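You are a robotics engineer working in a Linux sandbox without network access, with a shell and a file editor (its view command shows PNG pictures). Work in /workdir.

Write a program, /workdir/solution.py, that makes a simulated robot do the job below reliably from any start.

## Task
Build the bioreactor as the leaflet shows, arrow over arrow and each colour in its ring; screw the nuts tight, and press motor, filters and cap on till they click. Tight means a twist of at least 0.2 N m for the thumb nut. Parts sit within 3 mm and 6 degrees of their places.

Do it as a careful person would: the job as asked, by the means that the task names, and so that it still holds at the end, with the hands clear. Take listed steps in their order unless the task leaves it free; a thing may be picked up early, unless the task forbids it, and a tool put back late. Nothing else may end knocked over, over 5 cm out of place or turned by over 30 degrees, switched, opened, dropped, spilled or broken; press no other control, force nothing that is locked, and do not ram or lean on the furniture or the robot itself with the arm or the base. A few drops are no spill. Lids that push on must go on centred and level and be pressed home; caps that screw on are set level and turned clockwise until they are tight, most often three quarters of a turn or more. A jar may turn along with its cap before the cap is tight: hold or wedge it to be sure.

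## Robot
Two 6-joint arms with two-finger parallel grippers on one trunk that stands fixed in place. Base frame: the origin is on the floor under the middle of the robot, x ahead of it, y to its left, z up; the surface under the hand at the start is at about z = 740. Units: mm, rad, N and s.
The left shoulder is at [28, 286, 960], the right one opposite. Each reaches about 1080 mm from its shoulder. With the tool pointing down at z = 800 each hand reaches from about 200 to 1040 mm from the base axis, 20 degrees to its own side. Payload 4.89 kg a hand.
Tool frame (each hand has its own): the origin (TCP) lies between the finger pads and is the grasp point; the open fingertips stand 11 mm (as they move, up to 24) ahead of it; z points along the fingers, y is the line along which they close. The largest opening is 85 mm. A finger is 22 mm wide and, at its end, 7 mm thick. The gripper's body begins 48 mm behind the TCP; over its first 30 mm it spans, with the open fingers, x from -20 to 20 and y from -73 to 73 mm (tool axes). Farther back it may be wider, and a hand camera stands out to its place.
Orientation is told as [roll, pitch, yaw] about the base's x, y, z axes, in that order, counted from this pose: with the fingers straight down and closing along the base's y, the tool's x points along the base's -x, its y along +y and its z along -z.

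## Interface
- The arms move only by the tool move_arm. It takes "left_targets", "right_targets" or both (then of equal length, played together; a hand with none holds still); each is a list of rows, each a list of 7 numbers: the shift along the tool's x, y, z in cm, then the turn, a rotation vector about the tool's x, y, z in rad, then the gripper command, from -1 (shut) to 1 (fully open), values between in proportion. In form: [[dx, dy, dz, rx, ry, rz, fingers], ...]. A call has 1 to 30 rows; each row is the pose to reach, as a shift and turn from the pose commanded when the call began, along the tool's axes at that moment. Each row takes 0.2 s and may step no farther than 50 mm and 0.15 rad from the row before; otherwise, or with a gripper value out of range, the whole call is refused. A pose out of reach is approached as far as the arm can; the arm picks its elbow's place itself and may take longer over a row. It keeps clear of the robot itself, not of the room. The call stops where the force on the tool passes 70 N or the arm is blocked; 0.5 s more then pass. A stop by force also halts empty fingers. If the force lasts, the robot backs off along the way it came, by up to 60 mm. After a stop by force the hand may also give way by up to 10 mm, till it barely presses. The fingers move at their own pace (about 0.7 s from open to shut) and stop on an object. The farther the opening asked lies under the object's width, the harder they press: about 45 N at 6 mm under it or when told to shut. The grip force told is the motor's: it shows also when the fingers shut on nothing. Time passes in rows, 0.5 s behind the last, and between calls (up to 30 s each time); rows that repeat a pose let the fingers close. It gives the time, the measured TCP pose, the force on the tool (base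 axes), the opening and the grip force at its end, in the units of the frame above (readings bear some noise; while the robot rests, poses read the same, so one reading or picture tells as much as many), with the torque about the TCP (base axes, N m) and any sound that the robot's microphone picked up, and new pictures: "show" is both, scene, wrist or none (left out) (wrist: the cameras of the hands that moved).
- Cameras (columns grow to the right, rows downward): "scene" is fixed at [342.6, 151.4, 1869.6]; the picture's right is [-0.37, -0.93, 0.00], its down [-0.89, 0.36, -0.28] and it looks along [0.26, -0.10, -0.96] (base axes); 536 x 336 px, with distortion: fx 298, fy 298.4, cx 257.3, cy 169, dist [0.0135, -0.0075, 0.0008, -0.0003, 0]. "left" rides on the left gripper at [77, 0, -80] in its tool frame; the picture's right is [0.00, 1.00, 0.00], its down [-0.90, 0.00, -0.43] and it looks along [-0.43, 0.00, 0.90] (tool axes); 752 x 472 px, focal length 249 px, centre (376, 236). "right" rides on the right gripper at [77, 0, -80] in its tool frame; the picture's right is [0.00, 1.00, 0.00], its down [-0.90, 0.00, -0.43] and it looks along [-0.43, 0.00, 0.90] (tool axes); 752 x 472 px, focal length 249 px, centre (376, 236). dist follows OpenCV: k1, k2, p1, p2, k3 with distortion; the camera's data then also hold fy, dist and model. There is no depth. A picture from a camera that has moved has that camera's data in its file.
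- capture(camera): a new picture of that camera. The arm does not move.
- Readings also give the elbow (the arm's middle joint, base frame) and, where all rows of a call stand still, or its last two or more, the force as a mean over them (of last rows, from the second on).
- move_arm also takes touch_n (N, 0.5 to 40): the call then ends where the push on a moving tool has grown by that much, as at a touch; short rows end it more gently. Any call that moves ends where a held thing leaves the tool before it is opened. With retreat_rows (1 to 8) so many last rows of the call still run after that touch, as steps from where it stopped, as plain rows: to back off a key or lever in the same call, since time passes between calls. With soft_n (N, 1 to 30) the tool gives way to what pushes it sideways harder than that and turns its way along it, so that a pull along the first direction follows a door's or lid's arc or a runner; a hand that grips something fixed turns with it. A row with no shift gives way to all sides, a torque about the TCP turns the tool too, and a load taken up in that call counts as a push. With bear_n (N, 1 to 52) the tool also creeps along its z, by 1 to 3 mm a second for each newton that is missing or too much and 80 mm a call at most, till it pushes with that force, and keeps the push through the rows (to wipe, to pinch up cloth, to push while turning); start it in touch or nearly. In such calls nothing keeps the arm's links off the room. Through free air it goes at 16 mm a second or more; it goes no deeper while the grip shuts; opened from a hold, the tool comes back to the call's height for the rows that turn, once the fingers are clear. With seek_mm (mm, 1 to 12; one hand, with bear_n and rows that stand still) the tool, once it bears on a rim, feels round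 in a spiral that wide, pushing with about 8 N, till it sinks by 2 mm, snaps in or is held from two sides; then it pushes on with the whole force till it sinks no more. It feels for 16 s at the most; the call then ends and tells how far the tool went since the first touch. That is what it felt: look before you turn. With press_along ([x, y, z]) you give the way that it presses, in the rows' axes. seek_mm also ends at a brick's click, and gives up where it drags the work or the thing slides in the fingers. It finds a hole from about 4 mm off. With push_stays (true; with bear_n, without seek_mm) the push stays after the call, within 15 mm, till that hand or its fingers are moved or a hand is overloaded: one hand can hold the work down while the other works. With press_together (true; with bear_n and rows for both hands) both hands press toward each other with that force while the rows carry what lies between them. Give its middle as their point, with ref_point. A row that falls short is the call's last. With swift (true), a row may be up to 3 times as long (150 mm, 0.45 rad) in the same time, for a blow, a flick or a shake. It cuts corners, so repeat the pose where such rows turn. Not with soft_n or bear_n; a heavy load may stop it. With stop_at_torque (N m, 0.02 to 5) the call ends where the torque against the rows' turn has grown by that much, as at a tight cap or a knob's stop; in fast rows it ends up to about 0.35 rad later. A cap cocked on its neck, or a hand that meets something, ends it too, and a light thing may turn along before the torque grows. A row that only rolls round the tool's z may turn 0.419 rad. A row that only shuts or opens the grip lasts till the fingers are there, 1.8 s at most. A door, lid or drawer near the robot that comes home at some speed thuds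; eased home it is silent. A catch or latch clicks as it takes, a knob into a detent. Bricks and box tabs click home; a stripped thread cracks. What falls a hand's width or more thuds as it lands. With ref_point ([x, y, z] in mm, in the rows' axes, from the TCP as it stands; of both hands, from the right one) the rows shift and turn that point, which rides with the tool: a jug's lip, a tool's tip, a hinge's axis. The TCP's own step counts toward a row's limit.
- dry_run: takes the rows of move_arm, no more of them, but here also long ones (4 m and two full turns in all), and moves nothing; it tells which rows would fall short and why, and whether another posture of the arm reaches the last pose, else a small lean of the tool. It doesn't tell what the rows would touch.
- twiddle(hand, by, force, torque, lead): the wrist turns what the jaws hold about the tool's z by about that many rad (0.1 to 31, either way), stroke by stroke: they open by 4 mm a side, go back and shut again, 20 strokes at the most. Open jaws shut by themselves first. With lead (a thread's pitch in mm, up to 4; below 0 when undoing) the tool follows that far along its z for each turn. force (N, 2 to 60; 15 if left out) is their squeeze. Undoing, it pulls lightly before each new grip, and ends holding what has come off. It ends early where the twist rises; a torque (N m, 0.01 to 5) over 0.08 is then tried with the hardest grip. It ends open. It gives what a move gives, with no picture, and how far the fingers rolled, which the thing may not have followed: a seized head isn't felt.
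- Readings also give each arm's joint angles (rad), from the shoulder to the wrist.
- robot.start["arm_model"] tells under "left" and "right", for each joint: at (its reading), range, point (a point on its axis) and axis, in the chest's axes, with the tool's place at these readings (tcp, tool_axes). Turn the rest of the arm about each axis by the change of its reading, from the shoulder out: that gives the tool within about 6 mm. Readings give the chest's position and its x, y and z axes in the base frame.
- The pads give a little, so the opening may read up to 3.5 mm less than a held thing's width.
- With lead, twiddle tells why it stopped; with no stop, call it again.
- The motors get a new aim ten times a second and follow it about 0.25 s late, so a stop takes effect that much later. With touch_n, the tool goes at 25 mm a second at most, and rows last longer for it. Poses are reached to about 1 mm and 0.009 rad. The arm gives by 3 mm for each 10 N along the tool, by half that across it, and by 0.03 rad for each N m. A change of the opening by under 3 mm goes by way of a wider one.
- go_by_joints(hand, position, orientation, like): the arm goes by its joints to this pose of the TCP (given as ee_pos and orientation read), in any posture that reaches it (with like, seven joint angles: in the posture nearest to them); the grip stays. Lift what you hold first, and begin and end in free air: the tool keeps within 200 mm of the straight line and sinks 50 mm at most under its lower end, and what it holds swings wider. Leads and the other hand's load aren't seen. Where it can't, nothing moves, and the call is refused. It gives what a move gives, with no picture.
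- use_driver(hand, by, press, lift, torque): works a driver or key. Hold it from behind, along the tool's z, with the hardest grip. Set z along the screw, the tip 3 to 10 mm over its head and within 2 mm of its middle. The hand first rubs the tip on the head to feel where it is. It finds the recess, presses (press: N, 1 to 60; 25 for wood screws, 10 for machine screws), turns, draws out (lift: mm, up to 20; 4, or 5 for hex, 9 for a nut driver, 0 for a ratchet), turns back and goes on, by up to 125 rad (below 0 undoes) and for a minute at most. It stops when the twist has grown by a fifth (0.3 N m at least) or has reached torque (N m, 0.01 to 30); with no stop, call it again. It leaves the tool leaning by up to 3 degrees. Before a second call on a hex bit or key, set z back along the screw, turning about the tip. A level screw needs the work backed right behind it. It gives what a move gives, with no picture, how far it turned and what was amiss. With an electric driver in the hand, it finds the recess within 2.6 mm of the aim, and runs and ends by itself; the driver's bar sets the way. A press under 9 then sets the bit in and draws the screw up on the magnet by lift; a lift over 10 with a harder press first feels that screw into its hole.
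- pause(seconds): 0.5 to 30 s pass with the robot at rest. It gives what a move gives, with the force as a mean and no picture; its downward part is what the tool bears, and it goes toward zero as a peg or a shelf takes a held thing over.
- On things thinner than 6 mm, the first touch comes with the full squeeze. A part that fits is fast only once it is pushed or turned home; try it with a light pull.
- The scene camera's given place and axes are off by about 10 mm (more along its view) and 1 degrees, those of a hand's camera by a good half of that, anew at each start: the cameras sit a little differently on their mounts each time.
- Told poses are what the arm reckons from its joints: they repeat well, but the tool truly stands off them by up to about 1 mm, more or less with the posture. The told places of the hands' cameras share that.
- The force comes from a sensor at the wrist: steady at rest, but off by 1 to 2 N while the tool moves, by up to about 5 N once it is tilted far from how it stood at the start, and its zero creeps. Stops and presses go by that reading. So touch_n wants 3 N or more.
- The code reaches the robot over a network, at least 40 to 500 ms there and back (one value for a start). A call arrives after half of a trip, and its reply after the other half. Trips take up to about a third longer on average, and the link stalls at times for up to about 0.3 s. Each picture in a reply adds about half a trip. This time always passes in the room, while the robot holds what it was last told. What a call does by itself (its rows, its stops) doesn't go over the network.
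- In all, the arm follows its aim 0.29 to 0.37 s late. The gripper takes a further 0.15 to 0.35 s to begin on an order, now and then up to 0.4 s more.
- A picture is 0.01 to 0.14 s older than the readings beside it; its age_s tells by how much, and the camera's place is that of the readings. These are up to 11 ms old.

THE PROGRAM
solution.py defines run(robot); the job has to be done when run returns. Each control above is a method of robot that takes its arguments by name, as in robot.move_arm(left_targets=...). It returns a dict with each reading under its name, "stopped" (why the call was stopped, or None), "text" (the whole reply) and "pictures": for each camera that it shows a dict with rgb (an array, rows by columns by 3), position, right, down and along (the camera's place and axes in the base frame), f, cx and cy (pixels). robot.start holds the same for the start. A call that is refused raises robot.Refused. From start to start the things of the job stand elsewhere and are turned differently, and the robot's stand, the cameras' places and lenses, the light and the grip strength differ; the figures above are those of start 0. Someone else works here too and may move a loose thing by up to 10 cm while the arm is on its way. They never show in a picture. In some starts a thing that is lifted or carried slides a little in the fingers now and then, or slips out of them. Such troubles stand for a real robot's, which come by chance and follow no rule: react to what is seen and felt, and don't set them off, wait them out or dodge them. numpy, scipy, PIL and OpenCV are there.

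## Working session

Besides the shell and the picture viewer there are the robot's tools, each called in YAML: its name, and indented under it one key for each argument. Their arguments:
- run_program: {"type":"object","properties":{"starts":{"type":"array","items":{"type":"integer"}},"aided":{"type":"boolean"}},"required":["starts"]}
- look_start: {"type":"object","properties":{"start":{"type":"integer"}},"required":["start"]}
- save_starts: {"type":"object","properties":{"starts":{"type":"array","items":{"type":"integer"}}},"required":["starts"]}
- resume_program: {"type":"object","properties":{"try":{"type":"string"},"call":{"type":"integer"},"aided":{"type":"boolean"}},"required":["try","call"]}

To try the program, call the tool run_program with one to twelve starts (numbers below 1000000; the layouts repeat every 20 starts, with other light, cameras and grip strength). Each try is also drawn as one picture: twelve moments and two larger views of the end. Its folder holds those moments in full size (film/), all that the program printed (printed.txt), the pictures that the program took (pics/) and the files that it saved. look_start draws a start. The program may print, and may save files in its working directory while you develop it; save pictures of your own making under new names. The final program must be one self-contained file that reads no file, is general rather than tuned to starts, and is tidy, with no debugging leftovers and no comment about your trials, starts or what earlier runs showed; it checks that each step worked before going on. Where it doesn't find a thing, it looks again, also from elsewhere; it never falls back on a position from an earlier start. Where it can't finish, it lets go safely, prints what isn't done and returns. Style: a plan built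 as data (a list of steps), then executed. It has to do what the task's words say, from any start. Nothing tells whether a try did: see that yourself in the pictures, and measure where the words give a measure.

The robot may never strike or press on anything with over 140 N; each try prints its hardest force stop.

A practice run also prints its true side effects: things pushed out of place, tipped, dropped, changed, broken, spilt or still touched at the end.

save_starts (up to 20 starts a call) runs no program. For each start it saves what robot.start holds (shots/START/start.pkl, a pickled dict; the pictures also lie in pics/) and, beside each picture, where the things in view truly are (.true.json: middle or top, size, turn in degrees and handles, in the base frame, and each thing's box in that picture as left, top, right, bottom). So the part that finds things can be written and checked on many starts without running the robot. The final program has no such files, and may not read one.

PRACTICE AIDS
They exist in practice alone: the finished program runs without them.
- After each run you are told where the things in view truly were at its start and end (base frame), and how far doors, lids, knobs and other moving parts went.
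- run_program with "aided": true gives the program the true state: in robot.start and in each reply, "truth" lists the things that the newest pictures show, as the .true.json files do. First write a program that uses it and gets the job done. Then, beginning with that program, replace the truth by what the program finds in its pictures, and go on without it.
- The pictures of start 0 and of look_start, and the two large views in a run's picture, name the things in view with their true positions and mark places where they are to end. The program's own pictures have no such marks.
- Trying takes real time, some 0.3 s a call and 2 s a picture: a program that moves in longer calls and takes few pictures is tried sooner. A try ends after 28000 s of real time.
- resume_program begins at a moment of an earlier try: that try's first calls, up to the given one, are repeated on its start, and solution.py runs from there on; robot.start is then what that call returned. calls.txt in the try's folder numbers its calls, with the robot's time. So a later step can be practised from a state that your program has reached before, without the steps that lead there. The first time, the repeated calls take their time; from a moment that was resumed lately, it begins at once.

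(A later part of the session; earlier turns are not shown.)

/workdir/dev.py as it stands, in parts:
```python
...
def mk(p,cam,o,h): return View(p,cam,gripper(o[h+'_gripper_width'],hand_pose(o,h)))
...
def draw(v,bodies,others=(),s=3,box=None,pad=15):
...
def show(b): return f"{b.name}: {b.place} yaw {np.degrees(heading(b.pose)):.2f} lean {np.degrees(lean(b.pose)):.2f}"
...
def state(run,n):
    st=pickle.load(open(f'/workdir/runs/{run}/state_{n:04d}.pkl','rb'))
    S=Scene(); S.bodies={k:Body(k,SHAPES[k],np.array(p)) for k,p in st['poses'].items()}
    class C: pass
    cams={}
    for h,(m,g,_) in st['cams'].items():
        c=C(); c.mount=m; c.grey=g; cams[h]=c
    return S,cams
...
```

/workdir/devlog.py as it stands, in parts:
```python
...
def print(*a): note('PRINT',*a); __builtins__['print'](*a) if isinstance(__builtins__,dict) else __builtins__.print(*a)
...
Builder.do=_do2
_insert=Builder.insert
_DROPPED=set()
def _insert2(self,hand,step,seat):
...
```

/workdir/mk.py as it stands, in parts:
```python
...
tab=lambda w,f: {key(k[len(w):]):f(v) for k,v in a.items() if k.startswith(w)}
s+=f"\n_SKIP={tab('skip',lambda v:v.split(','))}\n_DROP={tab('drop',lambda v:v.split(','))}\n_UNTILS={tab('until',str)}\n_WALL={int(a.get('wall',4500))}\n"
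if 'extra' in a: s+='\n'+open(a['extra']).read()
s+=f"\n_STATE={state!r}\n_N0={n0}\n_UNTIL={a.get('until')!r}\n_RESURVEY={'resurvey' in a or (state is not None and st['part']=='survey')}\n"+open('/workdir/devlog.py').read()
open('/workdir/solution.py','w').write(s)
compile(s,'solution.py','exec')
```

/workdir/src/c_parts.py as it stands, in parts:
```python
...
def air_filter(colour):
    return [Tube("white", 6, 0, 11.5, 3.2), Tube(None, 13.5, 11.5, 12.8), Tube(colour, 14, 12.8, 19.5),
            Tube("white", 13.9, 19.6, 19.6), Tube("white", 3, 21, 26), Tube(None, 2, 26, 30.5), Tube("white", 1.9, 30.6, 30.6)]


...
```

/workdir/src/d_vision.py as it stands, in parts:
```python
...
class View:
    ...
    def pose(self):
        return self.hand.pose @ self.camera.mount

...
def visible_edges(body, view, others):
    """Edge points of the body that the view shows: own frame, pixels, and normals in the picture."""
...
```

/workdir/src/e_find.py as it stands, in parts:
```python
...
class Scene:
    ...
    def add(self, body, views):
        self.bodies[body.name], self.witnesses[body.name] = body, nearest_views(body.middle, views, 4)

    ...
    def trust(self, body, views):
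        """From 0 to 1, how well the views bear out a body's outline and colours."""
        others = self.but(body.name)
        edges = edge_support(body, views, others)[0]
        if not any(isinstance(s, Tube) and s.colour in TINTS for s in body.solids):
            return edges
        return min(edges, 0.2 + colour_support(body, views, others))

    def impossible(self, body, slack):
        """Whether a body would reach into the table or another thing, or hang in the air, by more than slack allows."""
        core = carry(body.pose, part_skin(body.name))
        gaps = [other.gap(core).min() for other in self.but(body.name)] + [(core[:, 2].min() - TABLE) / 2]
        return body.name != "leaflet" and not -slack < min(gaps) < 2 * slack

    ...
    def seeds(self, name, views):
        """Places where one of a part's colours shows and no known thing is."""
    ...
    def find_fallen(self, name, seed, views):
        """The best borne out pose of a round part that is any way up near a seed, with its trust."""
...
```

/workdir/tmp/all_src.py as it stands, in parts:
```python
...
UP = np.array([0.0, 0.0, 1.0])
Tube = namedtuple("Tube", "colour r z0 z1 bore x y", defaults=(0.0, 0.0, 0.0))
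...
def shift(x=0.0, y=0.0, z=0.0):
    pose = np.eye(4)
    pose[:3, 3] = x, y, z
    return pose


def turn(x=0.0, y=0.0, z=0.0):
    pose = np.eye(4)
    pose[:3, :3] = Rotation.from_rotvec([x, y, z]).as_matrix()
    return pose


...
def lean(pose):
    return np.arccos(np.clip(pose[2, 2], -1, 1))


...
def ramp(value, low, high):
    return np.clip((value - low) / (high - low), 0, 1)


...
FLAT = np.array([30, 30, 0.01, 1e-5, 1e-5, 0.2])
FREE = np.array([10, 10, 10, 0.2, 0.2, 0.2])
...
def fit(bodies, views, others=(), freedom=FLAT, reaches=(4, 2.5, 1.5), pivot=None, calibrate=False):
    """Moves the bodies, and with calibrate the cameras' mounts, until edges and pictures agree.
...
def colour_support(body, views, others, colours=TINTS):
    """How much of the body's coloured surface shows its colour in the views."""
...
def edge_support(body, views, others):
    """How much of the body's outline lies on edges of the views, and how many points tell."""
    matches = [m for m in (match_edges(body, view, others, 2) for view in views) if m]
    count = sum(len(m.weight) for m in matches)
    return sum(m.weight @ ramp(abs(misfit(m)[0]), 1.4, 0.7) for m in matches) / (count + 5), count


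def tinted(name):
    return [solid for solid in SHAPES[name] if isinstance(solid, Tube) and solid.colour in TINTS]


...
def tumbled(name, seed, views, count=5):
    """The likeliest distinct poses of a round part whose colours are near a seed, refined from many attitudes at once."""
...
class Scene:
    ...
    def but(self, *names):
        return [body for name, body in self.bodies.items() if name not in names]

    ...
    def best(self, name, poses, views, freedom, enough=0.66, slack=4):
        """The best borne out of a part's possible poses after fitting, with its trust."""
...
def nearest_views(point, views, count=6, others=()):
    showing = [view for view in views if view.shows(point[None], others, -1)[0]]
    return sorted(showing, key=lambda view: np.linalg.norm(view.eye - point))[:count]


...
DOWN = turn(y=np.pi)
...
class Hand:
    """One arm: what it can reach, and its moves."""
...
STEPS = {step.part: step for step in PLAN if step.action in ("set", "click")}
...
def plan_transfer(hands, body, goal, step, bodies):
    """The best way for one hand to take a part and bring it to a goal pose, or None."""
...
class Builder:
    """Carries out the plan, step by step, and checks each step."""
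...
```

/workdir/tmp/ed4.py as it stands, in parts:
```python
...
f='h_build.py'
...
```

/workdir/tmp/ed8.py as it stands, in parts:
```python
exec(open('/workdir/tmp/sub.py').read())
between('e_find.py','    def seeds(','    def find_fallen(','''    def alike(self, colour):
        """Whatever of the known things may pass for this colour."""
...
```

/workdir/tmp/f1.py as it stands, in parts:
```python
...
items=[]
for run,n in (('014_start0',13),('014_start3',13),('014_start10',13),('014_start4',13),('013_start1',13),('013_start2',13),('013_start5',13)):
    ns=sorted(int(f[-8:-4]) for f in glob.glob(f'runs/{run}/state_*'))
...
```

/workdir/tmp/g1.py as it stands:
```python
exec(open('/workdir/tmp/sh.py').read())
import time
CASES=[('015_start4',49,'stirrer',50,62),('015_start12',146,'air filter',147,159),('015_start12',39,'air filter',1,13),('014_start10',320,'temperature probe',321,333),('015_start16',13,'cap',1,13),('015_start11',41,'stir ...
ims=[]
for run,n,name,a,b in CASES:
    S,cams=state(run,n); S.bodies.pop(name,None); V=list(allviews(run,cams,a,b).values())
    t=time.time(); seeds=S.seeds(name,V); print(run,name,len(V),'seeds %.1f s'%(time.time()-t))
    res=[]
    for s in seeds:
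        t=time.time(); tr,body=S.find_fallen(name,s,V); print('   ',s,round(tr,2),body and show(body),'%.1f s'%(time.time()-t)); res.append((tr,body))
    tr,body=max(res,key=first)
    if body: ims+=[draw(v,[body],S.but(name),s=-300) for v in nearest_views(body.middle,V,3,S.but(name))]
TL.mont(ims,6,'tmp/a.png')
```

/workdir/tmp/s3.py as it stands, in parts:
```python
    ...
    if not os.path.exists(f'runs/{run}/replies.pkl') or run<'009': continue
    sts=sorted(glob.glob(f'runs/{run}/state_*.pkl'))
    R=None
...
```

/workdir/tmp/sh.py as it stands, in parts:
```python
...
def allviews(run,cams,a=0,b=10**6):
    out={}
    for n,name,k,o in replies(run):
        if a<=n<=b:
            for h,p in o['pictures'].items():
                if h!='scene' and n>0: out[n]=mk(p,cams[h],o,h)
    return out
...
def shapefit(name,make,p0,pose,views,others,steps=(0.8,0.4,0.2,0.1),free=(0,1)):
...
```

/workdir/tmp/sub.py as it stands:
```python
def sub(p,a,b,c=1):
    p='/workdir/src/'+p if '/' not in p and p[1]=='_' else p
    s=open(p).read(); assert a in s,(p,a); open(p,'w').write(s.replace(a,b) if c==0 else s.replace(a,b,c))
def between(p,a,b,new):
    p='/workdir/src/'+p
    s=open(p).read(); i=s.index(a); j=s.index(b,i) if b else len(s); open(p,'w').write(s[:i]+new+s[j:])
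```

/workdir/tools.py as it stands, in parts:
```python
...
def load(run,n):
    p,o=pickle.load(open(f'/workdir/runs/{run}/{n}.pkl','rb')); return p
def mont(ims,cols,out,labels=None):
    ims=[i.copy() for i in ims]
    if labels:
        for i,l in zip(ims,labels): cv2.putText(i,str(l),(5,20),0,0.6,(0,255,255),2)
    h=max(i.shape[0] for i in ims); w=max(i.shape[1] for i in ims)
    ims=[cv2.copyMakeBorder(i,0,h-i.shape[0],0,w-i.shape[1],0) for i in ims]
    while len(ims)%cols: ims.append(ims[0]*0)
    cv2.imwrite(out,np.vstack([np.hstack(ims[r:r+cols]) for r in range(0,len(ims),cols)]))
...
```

View /workdir/tmp/a.png

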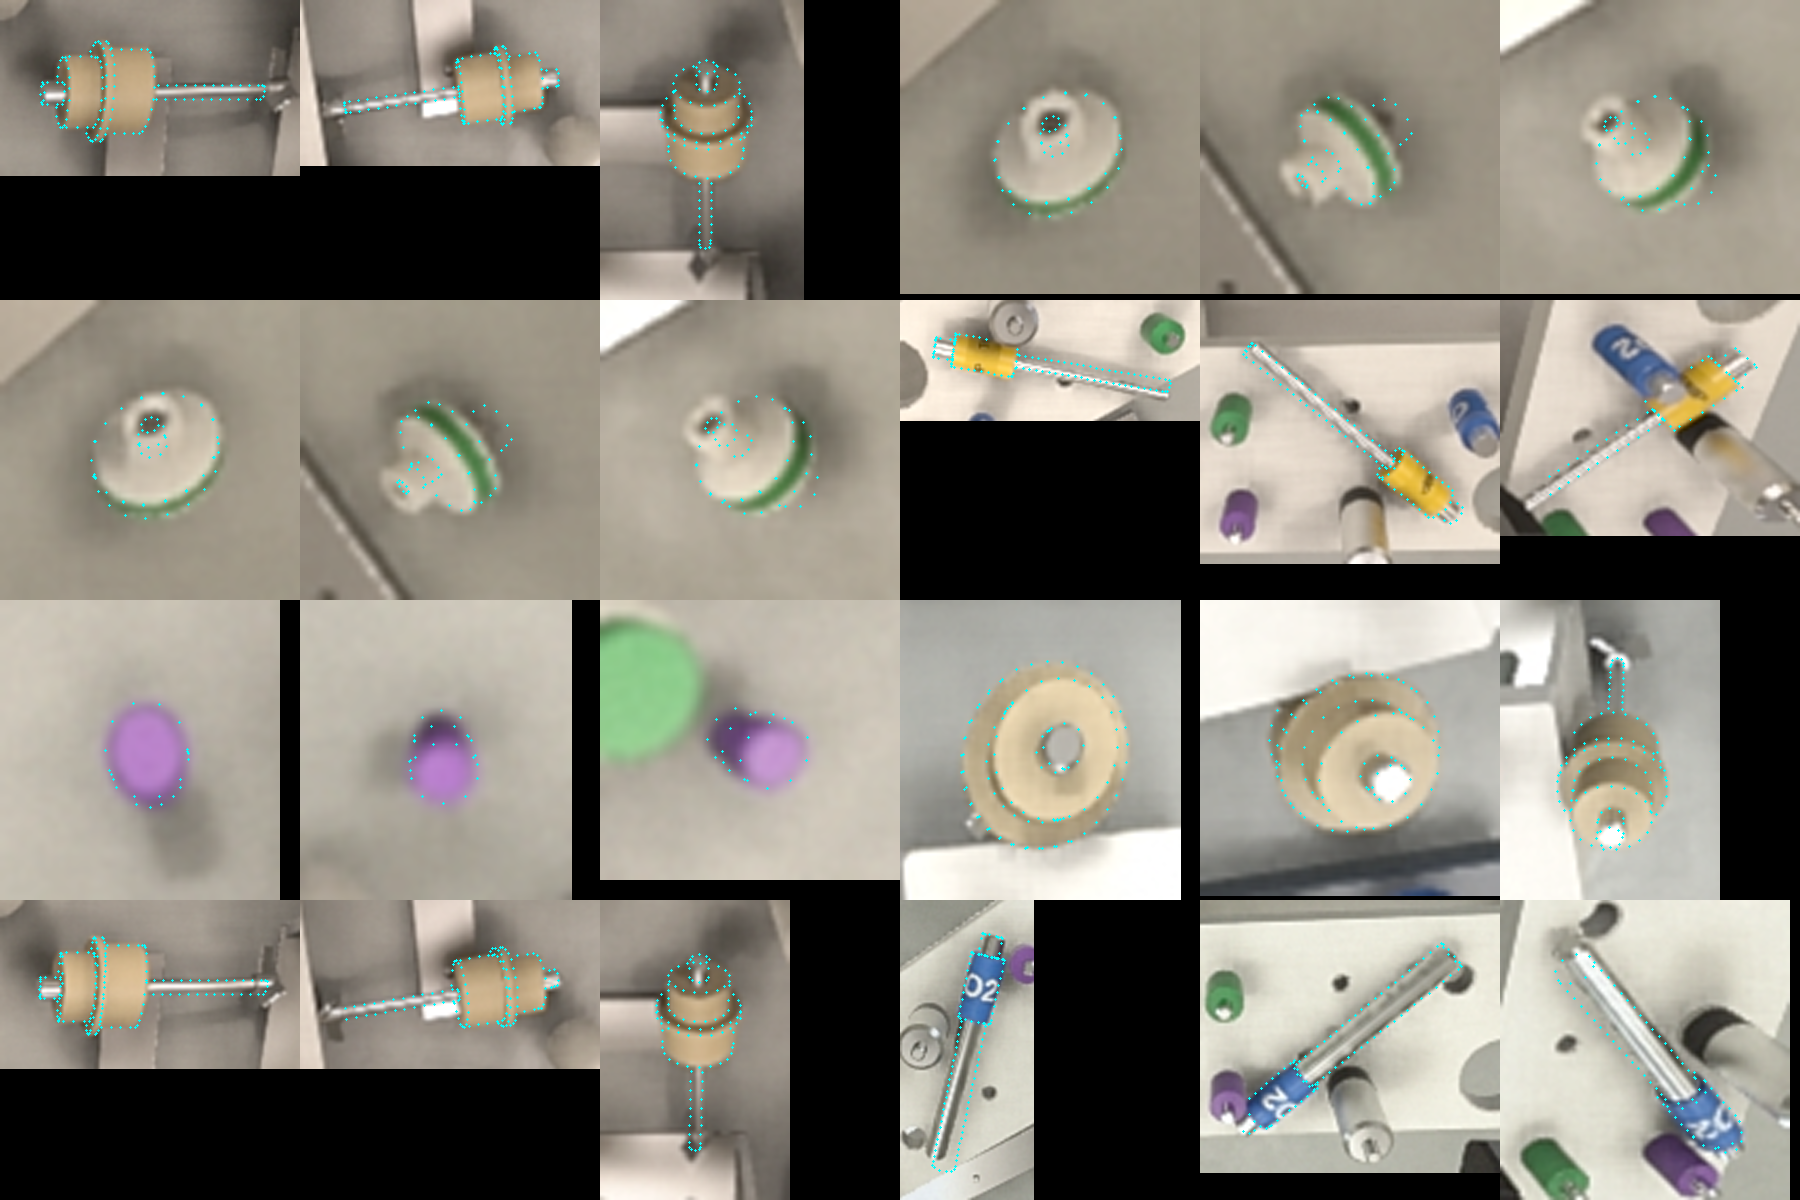

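```bash
cd /workdir && cat > tmp/g3.py <<'E'
exec(open('/workdir/tmp/sh.py').read())
name='air filter'
S,cams=state('015_start12',146); S.bodies.pop(name,None); V=list(allviews('015_start12',cams,147,159).values())+list(allviews('015_start12',cams,1,13).values())
seed=np.array([507.5,-335,752.]); near=nearest_views(seed,V,6,S.but())
P=tumbled(name,seed,near[:4],8)
for p in P:
    tr,b=S.best(name,[p],near[:4],FREE/2); print(round(np.degrees(lean(p))),round(tr,2),b and show(b))
tr,b=S.best(name,[p for p in P if lean(p)>1.8],near,FREE/2,enough=1)
def make(a,b_,c,d,r,r2): return [Tube("white",6,0,a,3.2),Tube("white",r2,a,b_),Tube("green",r,b_,c),Tube("white",r2,c,d),Tube("white", 3, 21, 26), Tube(None, 2, 26, 30.5), Tube("white", 1.9, 30.6, 30.6)]
p,s,b2=shapefit(name,make,[11.5,14.5,18.5,19.6,14,13.5],b.pose,near,S.but(),free=(0,1,2))
print(p,s,show(b2))
ims=[draw(v,[b],S.but(name),s=-300,pad=8) for v in near]+[draw(v,[b2],S.but(name),s=-300,pad=8) for v in near]
TL.mont(ims,6,'tmp/a.png')
E
python3 tmp/g3.py
```

```text
41 0.59 air filter: [ 516.59 -331.23  739.69] yaw -155.32 lean 41.44
3 0.5 air filter: [ 503.09 -335.64  736.93] yaw -5.99 lean 4.63
28 0.51 air filter: [ 496.66 -337.48  741.07] yaw 9.52 lean 29.60
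145 0.46 air filter: [ 496.75 -340.57  765.58] yaw -155.79 lean 147.83
25 0.53 air filter: [ 506.78 -332.06  740.55] yaw -130.18 lean 22.57
66 0.49 air filter: [ 522.18 -326.32  740.69] yaw -153.19 lean 61.71
40 0.51 air filter: [ 504.39 -327.4   743.89] yaw -97.37 lean 37.05
18 0.52 air filter: [ 504.61 -331.14  737.02] yaw -95.69 lean 18.28
[13.6 14.9 14.9 18.3 13.3 13.5  0.2 -0.2  0.8] 0.51638144 air filter: [ 497.3  -340.5   766.71] yaw -155.90 lean 146.90
```

View /workdir/tmp/a.png

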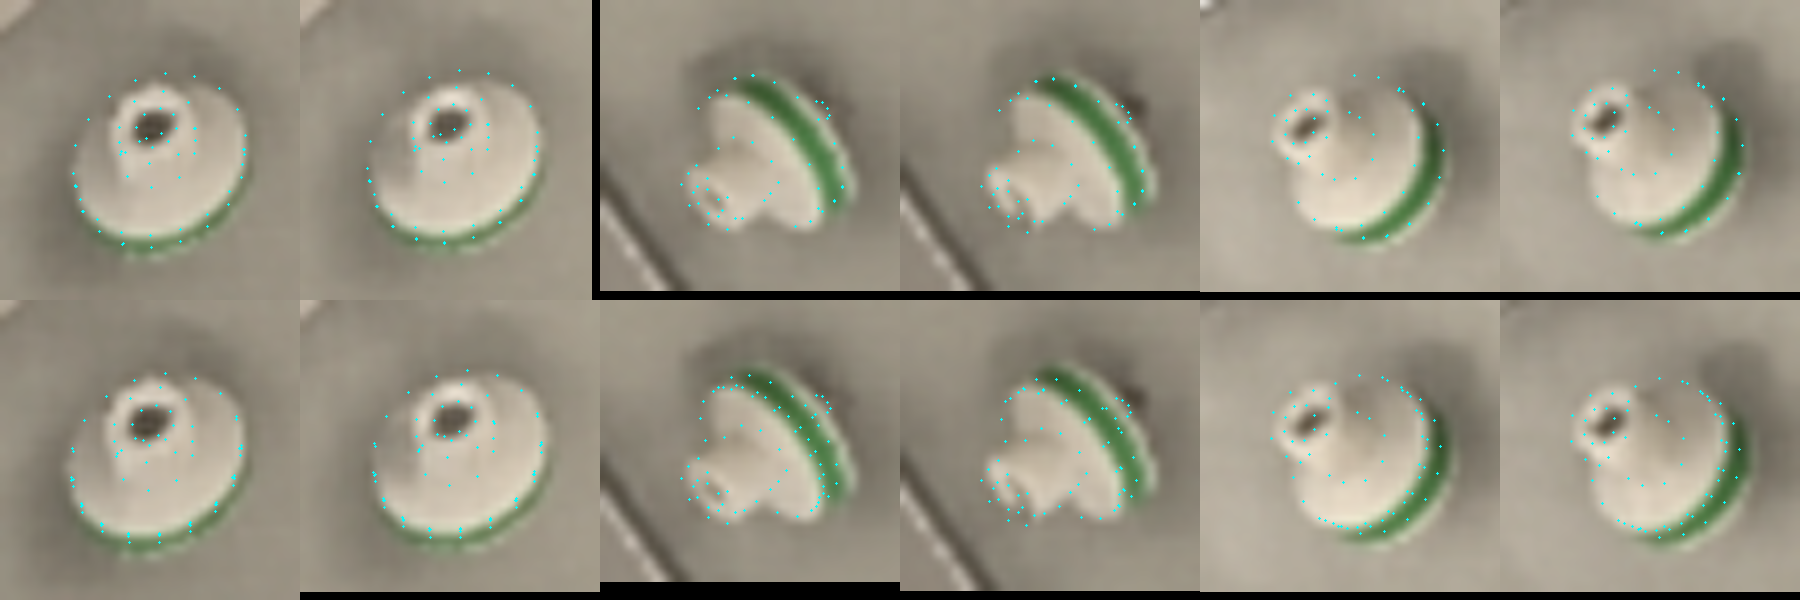

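```bash
cd /workdir && grep -n "STATE\|step\|show=wrist" runs/015_start11/calls.log | cut -c1-110 | tail -32; cat tmp/v5.py
```

```text
312:#169 r show=wrist touch_n=5 n=12 [-0.15,0.03,5.78,0.01,0,0,-0.25] -> t=580.3 p=[721.3,-322.8,903.9] o=[-0.
316:#172 r show=wrist n=18 [4.81,38.38,-2.34,0,0,-0.6,-1.0] -> t=587.5 p=[708.2,63.7,955.0] o=[-0.004,-0.002,0
319:#173 r show=wrist n=2 [0.1,0.07,0.71,0,0,0,-1.0] -> t=589.4 p=[707.5,64.1,948.1] o=[-0.004,-0.002,0.513] F
329:#179 r show=wrist n=6 [0.02,0.04,-5.5,0,0,0,-0.39] -> t=616.2 p=[710.2,64.7,974.6] o=[0.005,0.004,0.518] F
332:   >> STATE 179 motor cpu 92 wall 883
333:   >> step motor left 2.0 pitch 0
335:#181 l show=wrist n=21 [0.73,-53.61,21.21,0,-0.01,0.69,0.04] -> t=627.7 p=[522.6,30.6,848.9] o=[-0.004,0.0
337:#182 l show=wrist touch_n=5 n=13 [-0.08,0.12,5.68,0,0,0,0.04] -> t=631.1 p=[523.4,31.1,792.1] o=[0.005,0.0
341:#185 l show=wrist n=15 [-12.32,9.01,-16.37,0,0,-0.69,-1.0] -> t=638.1 p=[675.5,46.4,981.1] o=[-0.003,0.004
345:#186 l show=wrist n=2 [0.11,0.06,0.88,0,0,0,-1.0] -> t=639.9 p=[674.7,47.2,972.5] o=[0.004,-0.004,0.164] F
354:#191 l show=wrist n=6 [-0.01,0.01,-5.5,0,0,0,-0.12] -> t=649.4 p=[674.1,47.1,1010.9] o=[0.001,-0.003,0.164
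355:   >> STATE 191 cap cpu 95 wall 927
356:   >> step cap right 11.1 pitch 6
358:#193 r show=wrist n=17 [1.97,26.94,24.11,0,-0.1,-0.18,-0.36] -> t=660.2 p=[465.8,-288.8,818.9] o=[-0.002,-
360:#194 r show=wrist touch_n=5 n=8 [0.3,-0.02,3.87,0,0,0,-0.36] -> t=662.6 p=[467.2,-289.4,780.5] o=[-0.002,-
365:#198 r show=wrist n=1 [0.06,0,0.6,0,0,0,-1.0] -> t=673.4 p=[708.5,24.9,956.1] o=[-0.002,-0.106,2.431] F=[0
369:#199 r show=wrist n=2 [0.15,-0.05,0.95,0,0,-0.01,-1.0] -> t=674.9 p=[709.2,24.3,946.8] o=[-0.002,-0.106,2.
380:#206 r show=wrist n=6 [-0.54,0.02,-5.47,0,0,0,-0.51] -> t=688.2 p=[708.6,25.8,977.1] o=[0.003,-0.098,2.432
381:   >> STATE 206 air filter cpu 98 wall 986
382:   >> step air filter left 8.1 pitch 6
384:#208 l show=wrist n=30 [6.84,-85.5,23.46,0.05,-0.09,1.05,-0.58] -> t=703.3 p=[524.0,-294.1,827.0] o=[-0.00
386:#209 l show=wrist touch_n=5 n=8 [0.46,-0.12,3.86,0,0,0.01,-0.58] -> t=705.7 p=[522.4,-294.2,787.8] o=[-0.0
390:#212 l show=wrist n=24 [17.76,36.03,-16.97,0.05,0,0.53,-1.0] -> t=714.5 p=[675.4,85.0,964.2] o=[0.0,-0.103
394:#213 l show=wrist n=3 [0.25,-0.09,1.02,0,0,0.01,-1.0] -> t=716.3 p=[674.1,85.6,953.6] o=[0.0,-0.101,-1.417
403:#218 l show=wrist n=6 [-0.23,0.02,-5.5,0,0,0,-0.72] -> t=725.6 p=[673.6,84.9,992.0] o=[0.004,-0.042,-1.41]
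404:   >> STATE 218 exhaust filter cpu 103 wall 1036
405:   >> step exhaust filter right 4.1 pitch 0
407:#220 r show=wrist n=20 [-34.41,25.33,23.2,0,0,0,-0.58] -> t=735.4 p=[822.7,-370.8,827.5] o=[-0.002,0.0,-0.
409:#221 r show=wrist touch_n=5 n=9 [-0.02,-0.14,4.04,0,0,0,-0.58] -> t=738.0 p=[822.9,-372.3,787.7] o=[-0.002
413:#224 r show=wrist n=21 [18.99,41.05,-18.06,0,0,-0.68,-1.0] -> t=745.8 p=[705.9,64.2,995.0] o=[0.005,-0.001
417:#225 r show=wrist n=3 [-0.32,-0.04,1.23,0,0,0,-1.0] -> t=747.9 p=[709.3,65.1,981.8] o=[-0.002,-0.003,0.513
426:#230 r show=wrist n=6 [0.05,0.01,-5.5,0,0,0,-0.71] -> t=757.1 p=[708.6,65.7,1021.3] o=[0.002,0.007,0.513] 
"""v5 RUN STATE x,y,z size [from to] : nearest raw crops round a point"""
exec(open('/workdir/tmp/sh.py').read())
run,n=sys.argv[1],int(sys.argv[2]); P=np.array(eval(sys.argv[3]),float); size=float(sys.argv[4])
a,b=(int(sys.argv[5]),int(sys.argv[6])) if len(sys.argv)>5 else (0,10**6)
S,cams=state(run,n); V=allviews(run,cams,a,b)
vs=sorted([(np.linalg.norm(v.eye-P),k,v) for k,v in V.items() if v.shows(P[None])[0]],key=first)
ims=[];eyes=[]
for d,k,v in vs:
    if any(np.linalg.norm(v.eye-e)<25 for e in eyes): continue
    eyes.append(v.eye)
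    uv=v.pixels(P); r=int(size*v.f/((P-v.eye)@v.pose[:3,2]))+4
    im=cv2.getRectSubPix(np.ascontiguousarray(v.rgb[...,::-1]),(2*r,2*r),tuple(map(float,uv)))
    im=cv2.resize((255*(im/255.)**0.8).astype(np.uint8),(380,380),interpolation=cv2.INTER_CUBIC); cv2.putText(im,f'{k} d{d:.0f}',(5,20),0,0.6,(0,255,255),2); ims.append(im)
    if len(ims)==8: break
TL.mont(ims,4,sys.argv[7] if len(sys.argv)>7 else 'tmp/a.png')
```

```bash
cd /workdir && cat > tmp/g4.py <<'E'
exec(open('/workdir/tmp/sh.py').read())
def lathe(a,b,c,d,r,r2,rs): return [Tube("white",rs,0,a,3.0),Tube("white",r2,a,b),Tube("green",r,b,c),Tube("white",r2,c,d),Tube("white", 3, 21, 26), Tube(None, 2, 26, 30.5), Tube("white", 1.9, 30.6, 30.6)]
ims=[]
for run,n,name,ks in (('015_start11',206,'air filter',(208,209)),('015_start11',218,'exhaust filter',(220,221))):
    S,cams=state(run,n); V=allviews(run,cams,ks[0],ks[-1]); b=S[name]; vs=[V[k] for k in ks]
    fit([b],vs,S.but(name),FLAT)
    for v in vs:
        ims.append(draw(v,[b],S.but(name),s=-440,pad=8))
        U=visible_edges(b,v,S.but(name))[1]; lo=(U.min(0)-8).astype(int); hi=(U.max(0)+8).astype(int)
        im=v.rgb[lo[1]:hi[1],lo[0]:hi[0],::-1]; s=440/max(im.shape[:2]); ims.append(cv2.resize((255*(im/255.)**0.8).astype(np.uint8),None,fx=s,fy=s,interpolation=cv2.INTER_CUBIC))
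TL.mont(ims,4,'tmp/a.png')
E
python3 tmp/g4.py
```

```text
(no output)
```

View /workdir/tmp/a.png

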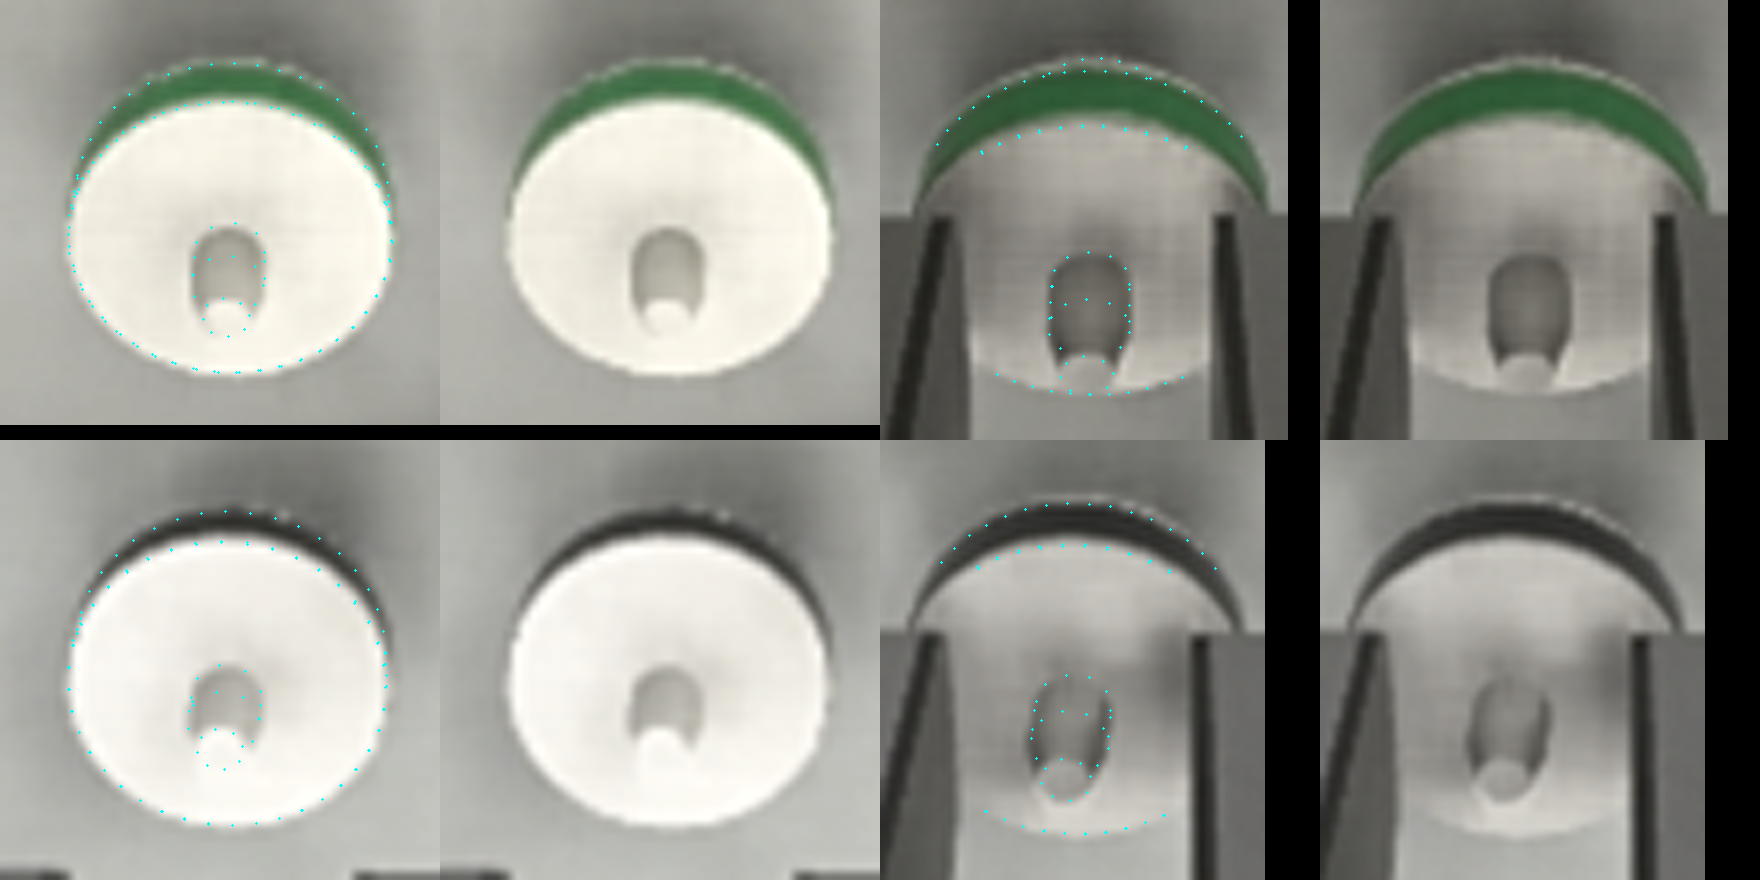

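```bash
cd /workdir && python3 - <<'E'
exec(open('/workdir/tmp/sub.py').read())
between('c_parts.py','def air_filter','def on_leaflet','''def air_filter(colour):
    return [Tube("white", 6, 0, 11.5, 3), Tube(None, 13.6, 11.7, 19.5), Tube(colour, 14, 13.1, 18.7), Tube("white", 3, 20.5, 26),
            Tube(None, 2, 26, 30.5), Tube("white", 1.9, 30.6, 30.6), Tube("white", 13.7, 11.8, 11.8), Tube("white", 13.7, 19.5, 19.5)]


''')
E
cat > tmp/g3.py <<'E'
exec(open('/workdir/tmp/sh.py').read())
name='air filter'
S,cams=state('015_start12',146); S.bodies.pop(name,None); V=list(allviews('015_start12',cams,147,159).values())
seed=np.array([507.5,-335,752.]); near=nearest_views(seed,V,4,S.but())
P=tumbled(name,seed,near[:4],8)
R=[]
for p in P+[P[0]@shift(z=15.8)@turn(x=np.pi)@shift(z=-15.8)]:
    tr,b=S.best(name,[p],near[:4],FREE/2); print(round(np.degrees(lean(p))),round(tr,2),b and show(b),b and (edge_support(b,near,S.but()),colour_support(b,near,S.but()))); R.append(b)
ims=[draw(v,[b],S.but(name),s=-400,pad=8) for b in (R[0],R[-1]) for v in near]
TL.mont(ims,4,'tmp/a.png')
E
python3 tmp/g3.py
```

```text
42 0.65 air filter: [ 515.41 -331.04  739.96] yaw -151.62 lean 40.52 ((np.float64(0.6506481170755057), 272), np.float64(0.445912405882153))
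141 0.62 air filter: [ 497.37 -340.27  763.94] yaw -160.26 lean 140.24 ((np.float64(0.7356644900994512), 279), np.float64(0.4180745356661977))
35 0.62 air filter: [ 514.42 -333.92  739.66] yaw -178.61 lean 35.67 ((np.float64(0.6161212815776493), 275), np.float64(0.42669182039261266))
133 0.63 air filter: [ 496.94 -340.87  763.42] yaw -146.99 lean 136.51 ((np.float64(0.7103280010962799), 283), np.float64(0.43008498023853753))
17 0.51 air filter: [ 506.55 -333.53  739.54] yaw -138.00 lean 17.45 ((np.float64(0.5147371950359694), 274), np.float64(0.434677444220467))
5 0.47 air filter: [ 504.63 -337.14  739.99] yaw 174.86 lean 6.94 ((np.float64(0.4712428197917646), 267), np.float64(0.45187483275258095))
13 0.41 air filter: [ 500.83 -339.73  741.16] yaw 48.96 lean 12.88 ((np.float64(0.41119199372121684), 275), np.float64(0.4835512764216462))
18 0.51 air filter: [ 507.91 -338.85  739.78] yaw 140.52 lean 18.24 ((np.float64(0.5068295590449953), 274), np.float64(0.4592889078913628))
138 0.62 air filter: [ 497.24 -340.48  763.73] yaw -151.63 lean 138.81 ((np.float64(0.7300493625395786), 283), np.float64(0.42092484259219903))
```

View /workdir/tmp/a.png

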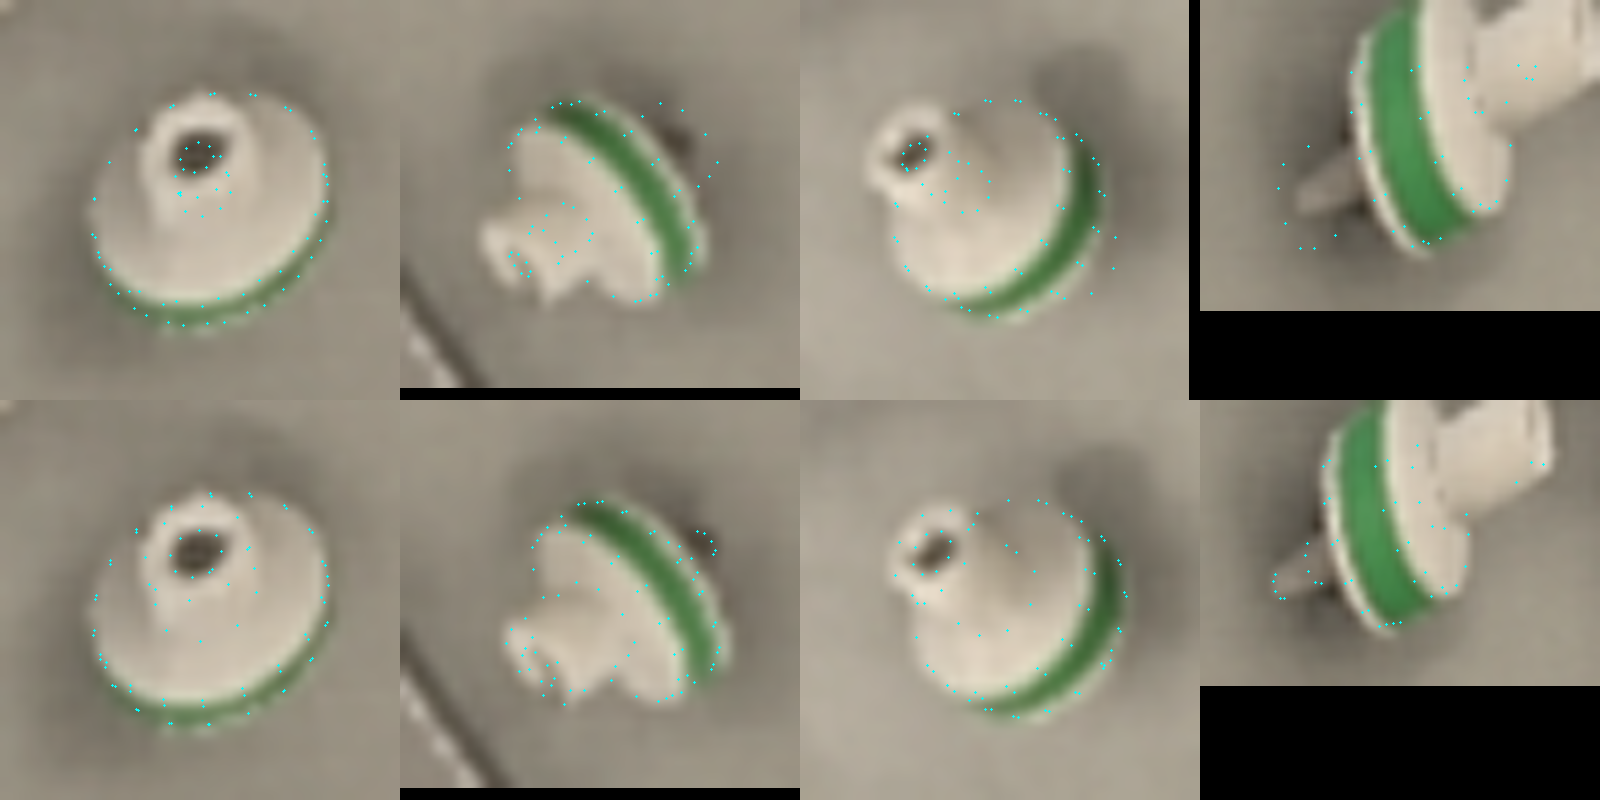

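```bash
cd /workdir && cat > tmp/g5.py <<'E'
exec(open('/workdir/tmp/sh.py').read())
rows={}
for run in ('013_start1','013_start2','013_start5','014_start0','014_start10','014_start3','015_start4','015_start11','015_start12','015_start16'):
    n=min(int(f[-8:-4]) for f in glob.glob(f'runs/{run}/state_*.pkl'))
    S,cams=state(run,n); V=list(allviews(run,cams,1,13).values())
    for name,b in S.bodies.items():
        if tinted(name):
            near=nearest_views(b.middle,V); fit([b],near,S.but(name),FLAT)
            rows.setdefault(name,[]).append((edge_support(b,near,S.but(name))[0],colour_support(b,near,S.but(name))))
for k,v in rows.items(): v=np.array(v); print(f'{k:18s}',v[:,0],v[:,1])
E
python3 tmp/g5.py
```

```text
stand              [0.83 0.81 0.77 0.8  0.77 0.79 0.74 0.73 0.72 0.73] [0.75 0.76 0.62 0.72 0.76 0.71 0.63 0.74 0.73 0.71]
head plate         [0.75 0.73 0.69 0.77 0.71 0.72 0.69 0.7  0.72 0.73] [0.61 0.54 0.47 0.58 0.52 0.52 0.49 0.51 0.57 0.54]
gasket             [0.88 0.88 0.91 0.9  0.89 0.89 0.93 0.89 0.85 0.91] [0.88 0.85 0.88 0.9  0.83 0.88 0.87 0.86 0.9  0.87]
stirrer            [0.74 0.79 0.8  0.72 0.72 0.78 0.63 0.7  0.65] [0.77 0.71 0.73 0.81 0.65 0.68 0.79 0.59 0.61]
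temperature probe  [0.78 0.81 0.7  0.76 0.73 0.83 0.82 0.73 0.73 0.77] [0.54 0.52 0.5  0.57 0.42 0.47 0.4  0.52 0.45 0.46]
oxygen probe       [0.83 0.85 0.81 0.89 0.74 0.83 0.81 0.77 0.78 0.74] [0.4  0.43 0.41 0.38 0.4  0.42 0.35 0.35 0.41 0.32]
acidity probe      [0.79 0.84 0.85 0.84 0.76 0.82 0.76 0.81 0.83 0.74] [0.5  0.54 0.54 0.52 0.47 0.49 0.44 0.45 0.51 0.4 ]
condenser          [0.63 0.79 0.71 0.8  0.63 0.75 0.75 0.69 0.73 0.62] [0.37 0.35 0.38 0.35 0.2  0.26 0.28 0.27 0.22 0.23]
sampling pipe      [0.69 0.76 0.79 0.82 0.7  0.72 0.78 0.77 0.73 0.66] [0.37 0.33 0.25 0.37 0.32 0.28 0.33 0.28 0.28 0.26]
sparger            [0.78 0.76 0.82 0.78 0.72 0.78 0.73 0.68 0.76 0.69] [0.32 0.27 0.18 0.27 0.25 0.22 0.28 0.22 0.29 0.25]
green bottle       [0.76 0.76 0.8  0.75 0.73 0.69 0.7  0.77 0.69 0.68] [0.57 0.6  0.54 0.59 0.62 0.5  0.56 0.58 0.53 0.45]
yellow bottle      [0.76 0.79 0.79 0.81 0.78 0.79 0.74 0.72 0.78 0.77] [0.65 0.69 0.5  0.63 0.64 0.56 0.63 0.72 0.68 0.48]
blue bottle        [0.74 0.7  0.75 0.82 0.8  0.73 0.73 0.62 0.71 0.71] [0.7  0.7  0.73 0.69 0.7  0.7  0.65 0.71 0.72 0.62]
motor              [0.76 0.82 0.77 0.82 0.77 0.74 0.73 0.75 0.79 0.73] [0.7  0.72 0.71 0.82 0.67 0.72 0.69 0.85 0.66 0.63]
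nut 1              [0.88 0.92 0.92 0.84 0.88 0.92 0.87 0.82 0.87 0.89] [0.72 0.81 0.82 0.85 0.75 0.68 0.8  0.81 0.84 0.74]
nut 2              [0.89 0.93 0.88 0.89 0.89 0.92 0.83 0.86 0.88 0.75] [0.87 0.75 0.87 0.83 0.72 0.7  0.83 0.9  0.86 0.77]
nut 3              [0.95 0.91 0.91 0.9  0.89 0.9  0.84 0.82 0.93 0.9 ] [0.76 0.68 0.65 0.8  0.68 0.85 0.84 0.79 0.86 0.71]
cap                [0.83 0.83 0.83 0.82 0.67 0.85 0.86 0.77 0.73 0.49] [0.41 0.4  0.3  0.38 0.49 0.38 0.37 0.4  0.38 0.49]
exhaust filter     [0.79 0.79 0.76 0.81 0.8  0.8  0.74 0.78 0.8  0.73] [0.66 0.71 0.73 0.72 0.71 0.7  0.71 0.7  0.7  0.73]
air filter         [0.76 0.78 0.8  0.72 0.7  0.77 0.79 0.74 0.75] [0.62 0.6  0.66 0.67 0.66 0.65 0.68 0.64 0.69]
```

```bash
cd /workdir && python3 - <<'E'
exec(open('/workdir/tmp/sub.py').read())
between('e_find.py','''        edges = edge_support(body, views, others)[0]
        if not any''','    def impossible','''        colours = ramp(colour_support(body, views, others), -0.05, 0.3) if tinted(body.name) else 1
        return colours * edge_support(body, views, others)[0]

''')
sub('/workdir/devlog.py','_insert=Builder.insert\n','''_attempt=Builder.attempt
def _attempt2(self,step):
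    if not _GOON: return _attempt(self,step)
    if step.base and step.base not in self.built and self.scene.bodies: return True
    if not _attempt(self,step): print('DEV GAVE UP',step.part)
    return True
Builder.attempt=_attempt2
_insert=Builder.insert
''')
sub('/workdir/mk.py',"_WALL={int(a.get('wall',4500))}\\n","_WALL={int(a.get('wall',4500))}\\n_GOON={'goon' in a}\\nATTEMPTS={a.get('attempts','ATTEMPTS')}\\n")
E
python3 tmp/g1.py | grep -v " 0.[0-3][0-9]* "; cat tmp/p1.py; cat > tmp/p3.py <<'E'
"""planner on fallen poses: p3 RUN STATE name from to"""
exec(open('/workdir/tmp/sh.py').read())
import time
class R: pass
def hands_for():
    r=R(); r.start=pickle.load(open('/workdir/shots/0/start.pkl','rb')); return [Hand(r,'right'),Hand(r,'left')]
H=hands_for()
for run,n,name,a,b in [('015_start4',49,'stirrer',50,62),('015_start12',146,'air filter',147,159),('014_start10',320,'temperature probe',321,333),('014_start3',239,'oxygen probe',240,252)]:
    S,cams=state(run,n); S.bodies.pop(name,None); V=list(allviews(run,cams,a,b).values())
    tr,body=max([S.find_fallen(name,s,V) for s in S.seeds(name,V)],key=first); S.add(body,V); print(run,round(tr,2),show(body))
    st=pickle.load(open(f'/workdir/runs/{run}/state_{n:04d}.pkl','rb'))
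    pickle.dump((name,{k:b.pose for k,b in S.bodies.items()},st['built'],st['rests']),open(f'tmp/fallen_{run}.pkl','wb'))
    step=STEPS[name]; goal=S[step.base].pose@shift(*step.seat); t=time.time()
    way=plan_transfer(H,body,goal,step,S.but(name))
    print('  direct',way and (way.hand.name,round(way.cost,1),round(np.degrees(lean(way.grasp@DOWN)))),'%.1f s'%(time.time()-t))
E
python3 tmp/p3.py
```

```text
015_start4 stirrer 11 seeds 0.8 s
    [ 665.  -152.5  772. ] 0.66 stirrer: [ 759.47 -151.51  754.54] yaw -178.70 lean 81.48 0.9 s
015_start12 air filter 12 seeds 1.7 s
    [ 507.5 -335.   748. ] 0.74 air filter: [ 497.41 -340.21  763.98] yaw -159.13 lean 140.47 0.9 s
015_start12 air filter 11 seeds 2.1 s
    [ 505.  -337.5  748. ] 0.72 air filter: [ 497.13 -340.16  764.61] yaw -159.14 lean 138.39 1.4 s
014_start10 temperature probe 12 seeds 1.0 s
    [ 867.5 -380.   855. ] 0.69 temperature probe: [ 803.81 -457.91  851.96] yaw 52.62 lean 87.20 0.9 s
015_start16 cap 11 seeds 1.2 s
015_start11 stirrer 11 seeds 1.2 s
    [ 670. -180.  855.] 0.75 stirrer: [ 669.99 -181.58  751.31] yaw -87.08 lean 1.09 1.3 s
015_start4 stirrer 11 seeds 1.2 s
    [ 665.  -152.5  772. ] 0.52 stirrer: [ 761.69 -153.51  770.11] yaw 1.27 lean 90.36 1.1 s
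014_start3 oxygen probe 12 seeds 1.1 s
    [ 870.  -392.5  855. ] 0.58 oxygen probe: [ 805.1  -334.18  863.5 ] yaw 138.66 lean 95.22 1.0 s
import sys,time
exec(open('/workdir/dev.py').read())
class R: pass
r=R(); r.start=pickle.load(open('shots/0/start.pkl','rb'))
H=[Hand(r,'right'),Hand(r,'left')]
for n in map(int,sys.argv[1:]):
    S=Scene(); S.bodies={k:Body(k,SHAPES[k],p) for k,p in pickle.load(open(f'tmp/scene{n}.pkl','rb')).items()}
    out=[]; t=time.time()
    for st in PLAN:
        if not st.base: continue
        goal=S[st.base].pose@shift(*st.seat)
        w=plan_stance(H,goal@shift(z=-2),st.grip,S.but(st.part)) if st.action=='screw' else plan_transfer(H,S[st.part],goal,st,S.but(st.part))
        if w is None: out.append(f'**{st.part}:NONE')
        else:
            p=np.degrees(np.arcsin(w.grasp[0,2]))
            out.append(f"{'S' if st.action=='screw' else st.part[:5]}:{w.hand.name[0]}{w.cost:.0f}"+(f"p{p:.0f}" if abs(p)>1 else ''))
        S.bodies[st.part]=S[st.part].at(goal@shift(z=-st.entry) if st.action=='screw' else goal)
    print(n,round(time.time()-t),S['stand'].place[:2].round(),' '.join(out),flush=True)
015_start4 0.66 stirrer: [ 759.47 -151.51  754.54] yaw -178.70 lean 81.48
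  direct None 0.2 s
015_start12 0.74 air filter: [ 497.41 -340.21  763.98] yaw -159.13 lean 140.47
  direct None 0.0 s
014_start10 0.69 temperature probe: [ 803.81 -457.91  851.96] yaw 52.62 lean 87.20
  direct None 0.1 s
014_start3 0.58 oxygen probe: [ 805.1  -334.18  863.5 ] yaw 138.66 lean 95.22
  direct None 0.0 s
```

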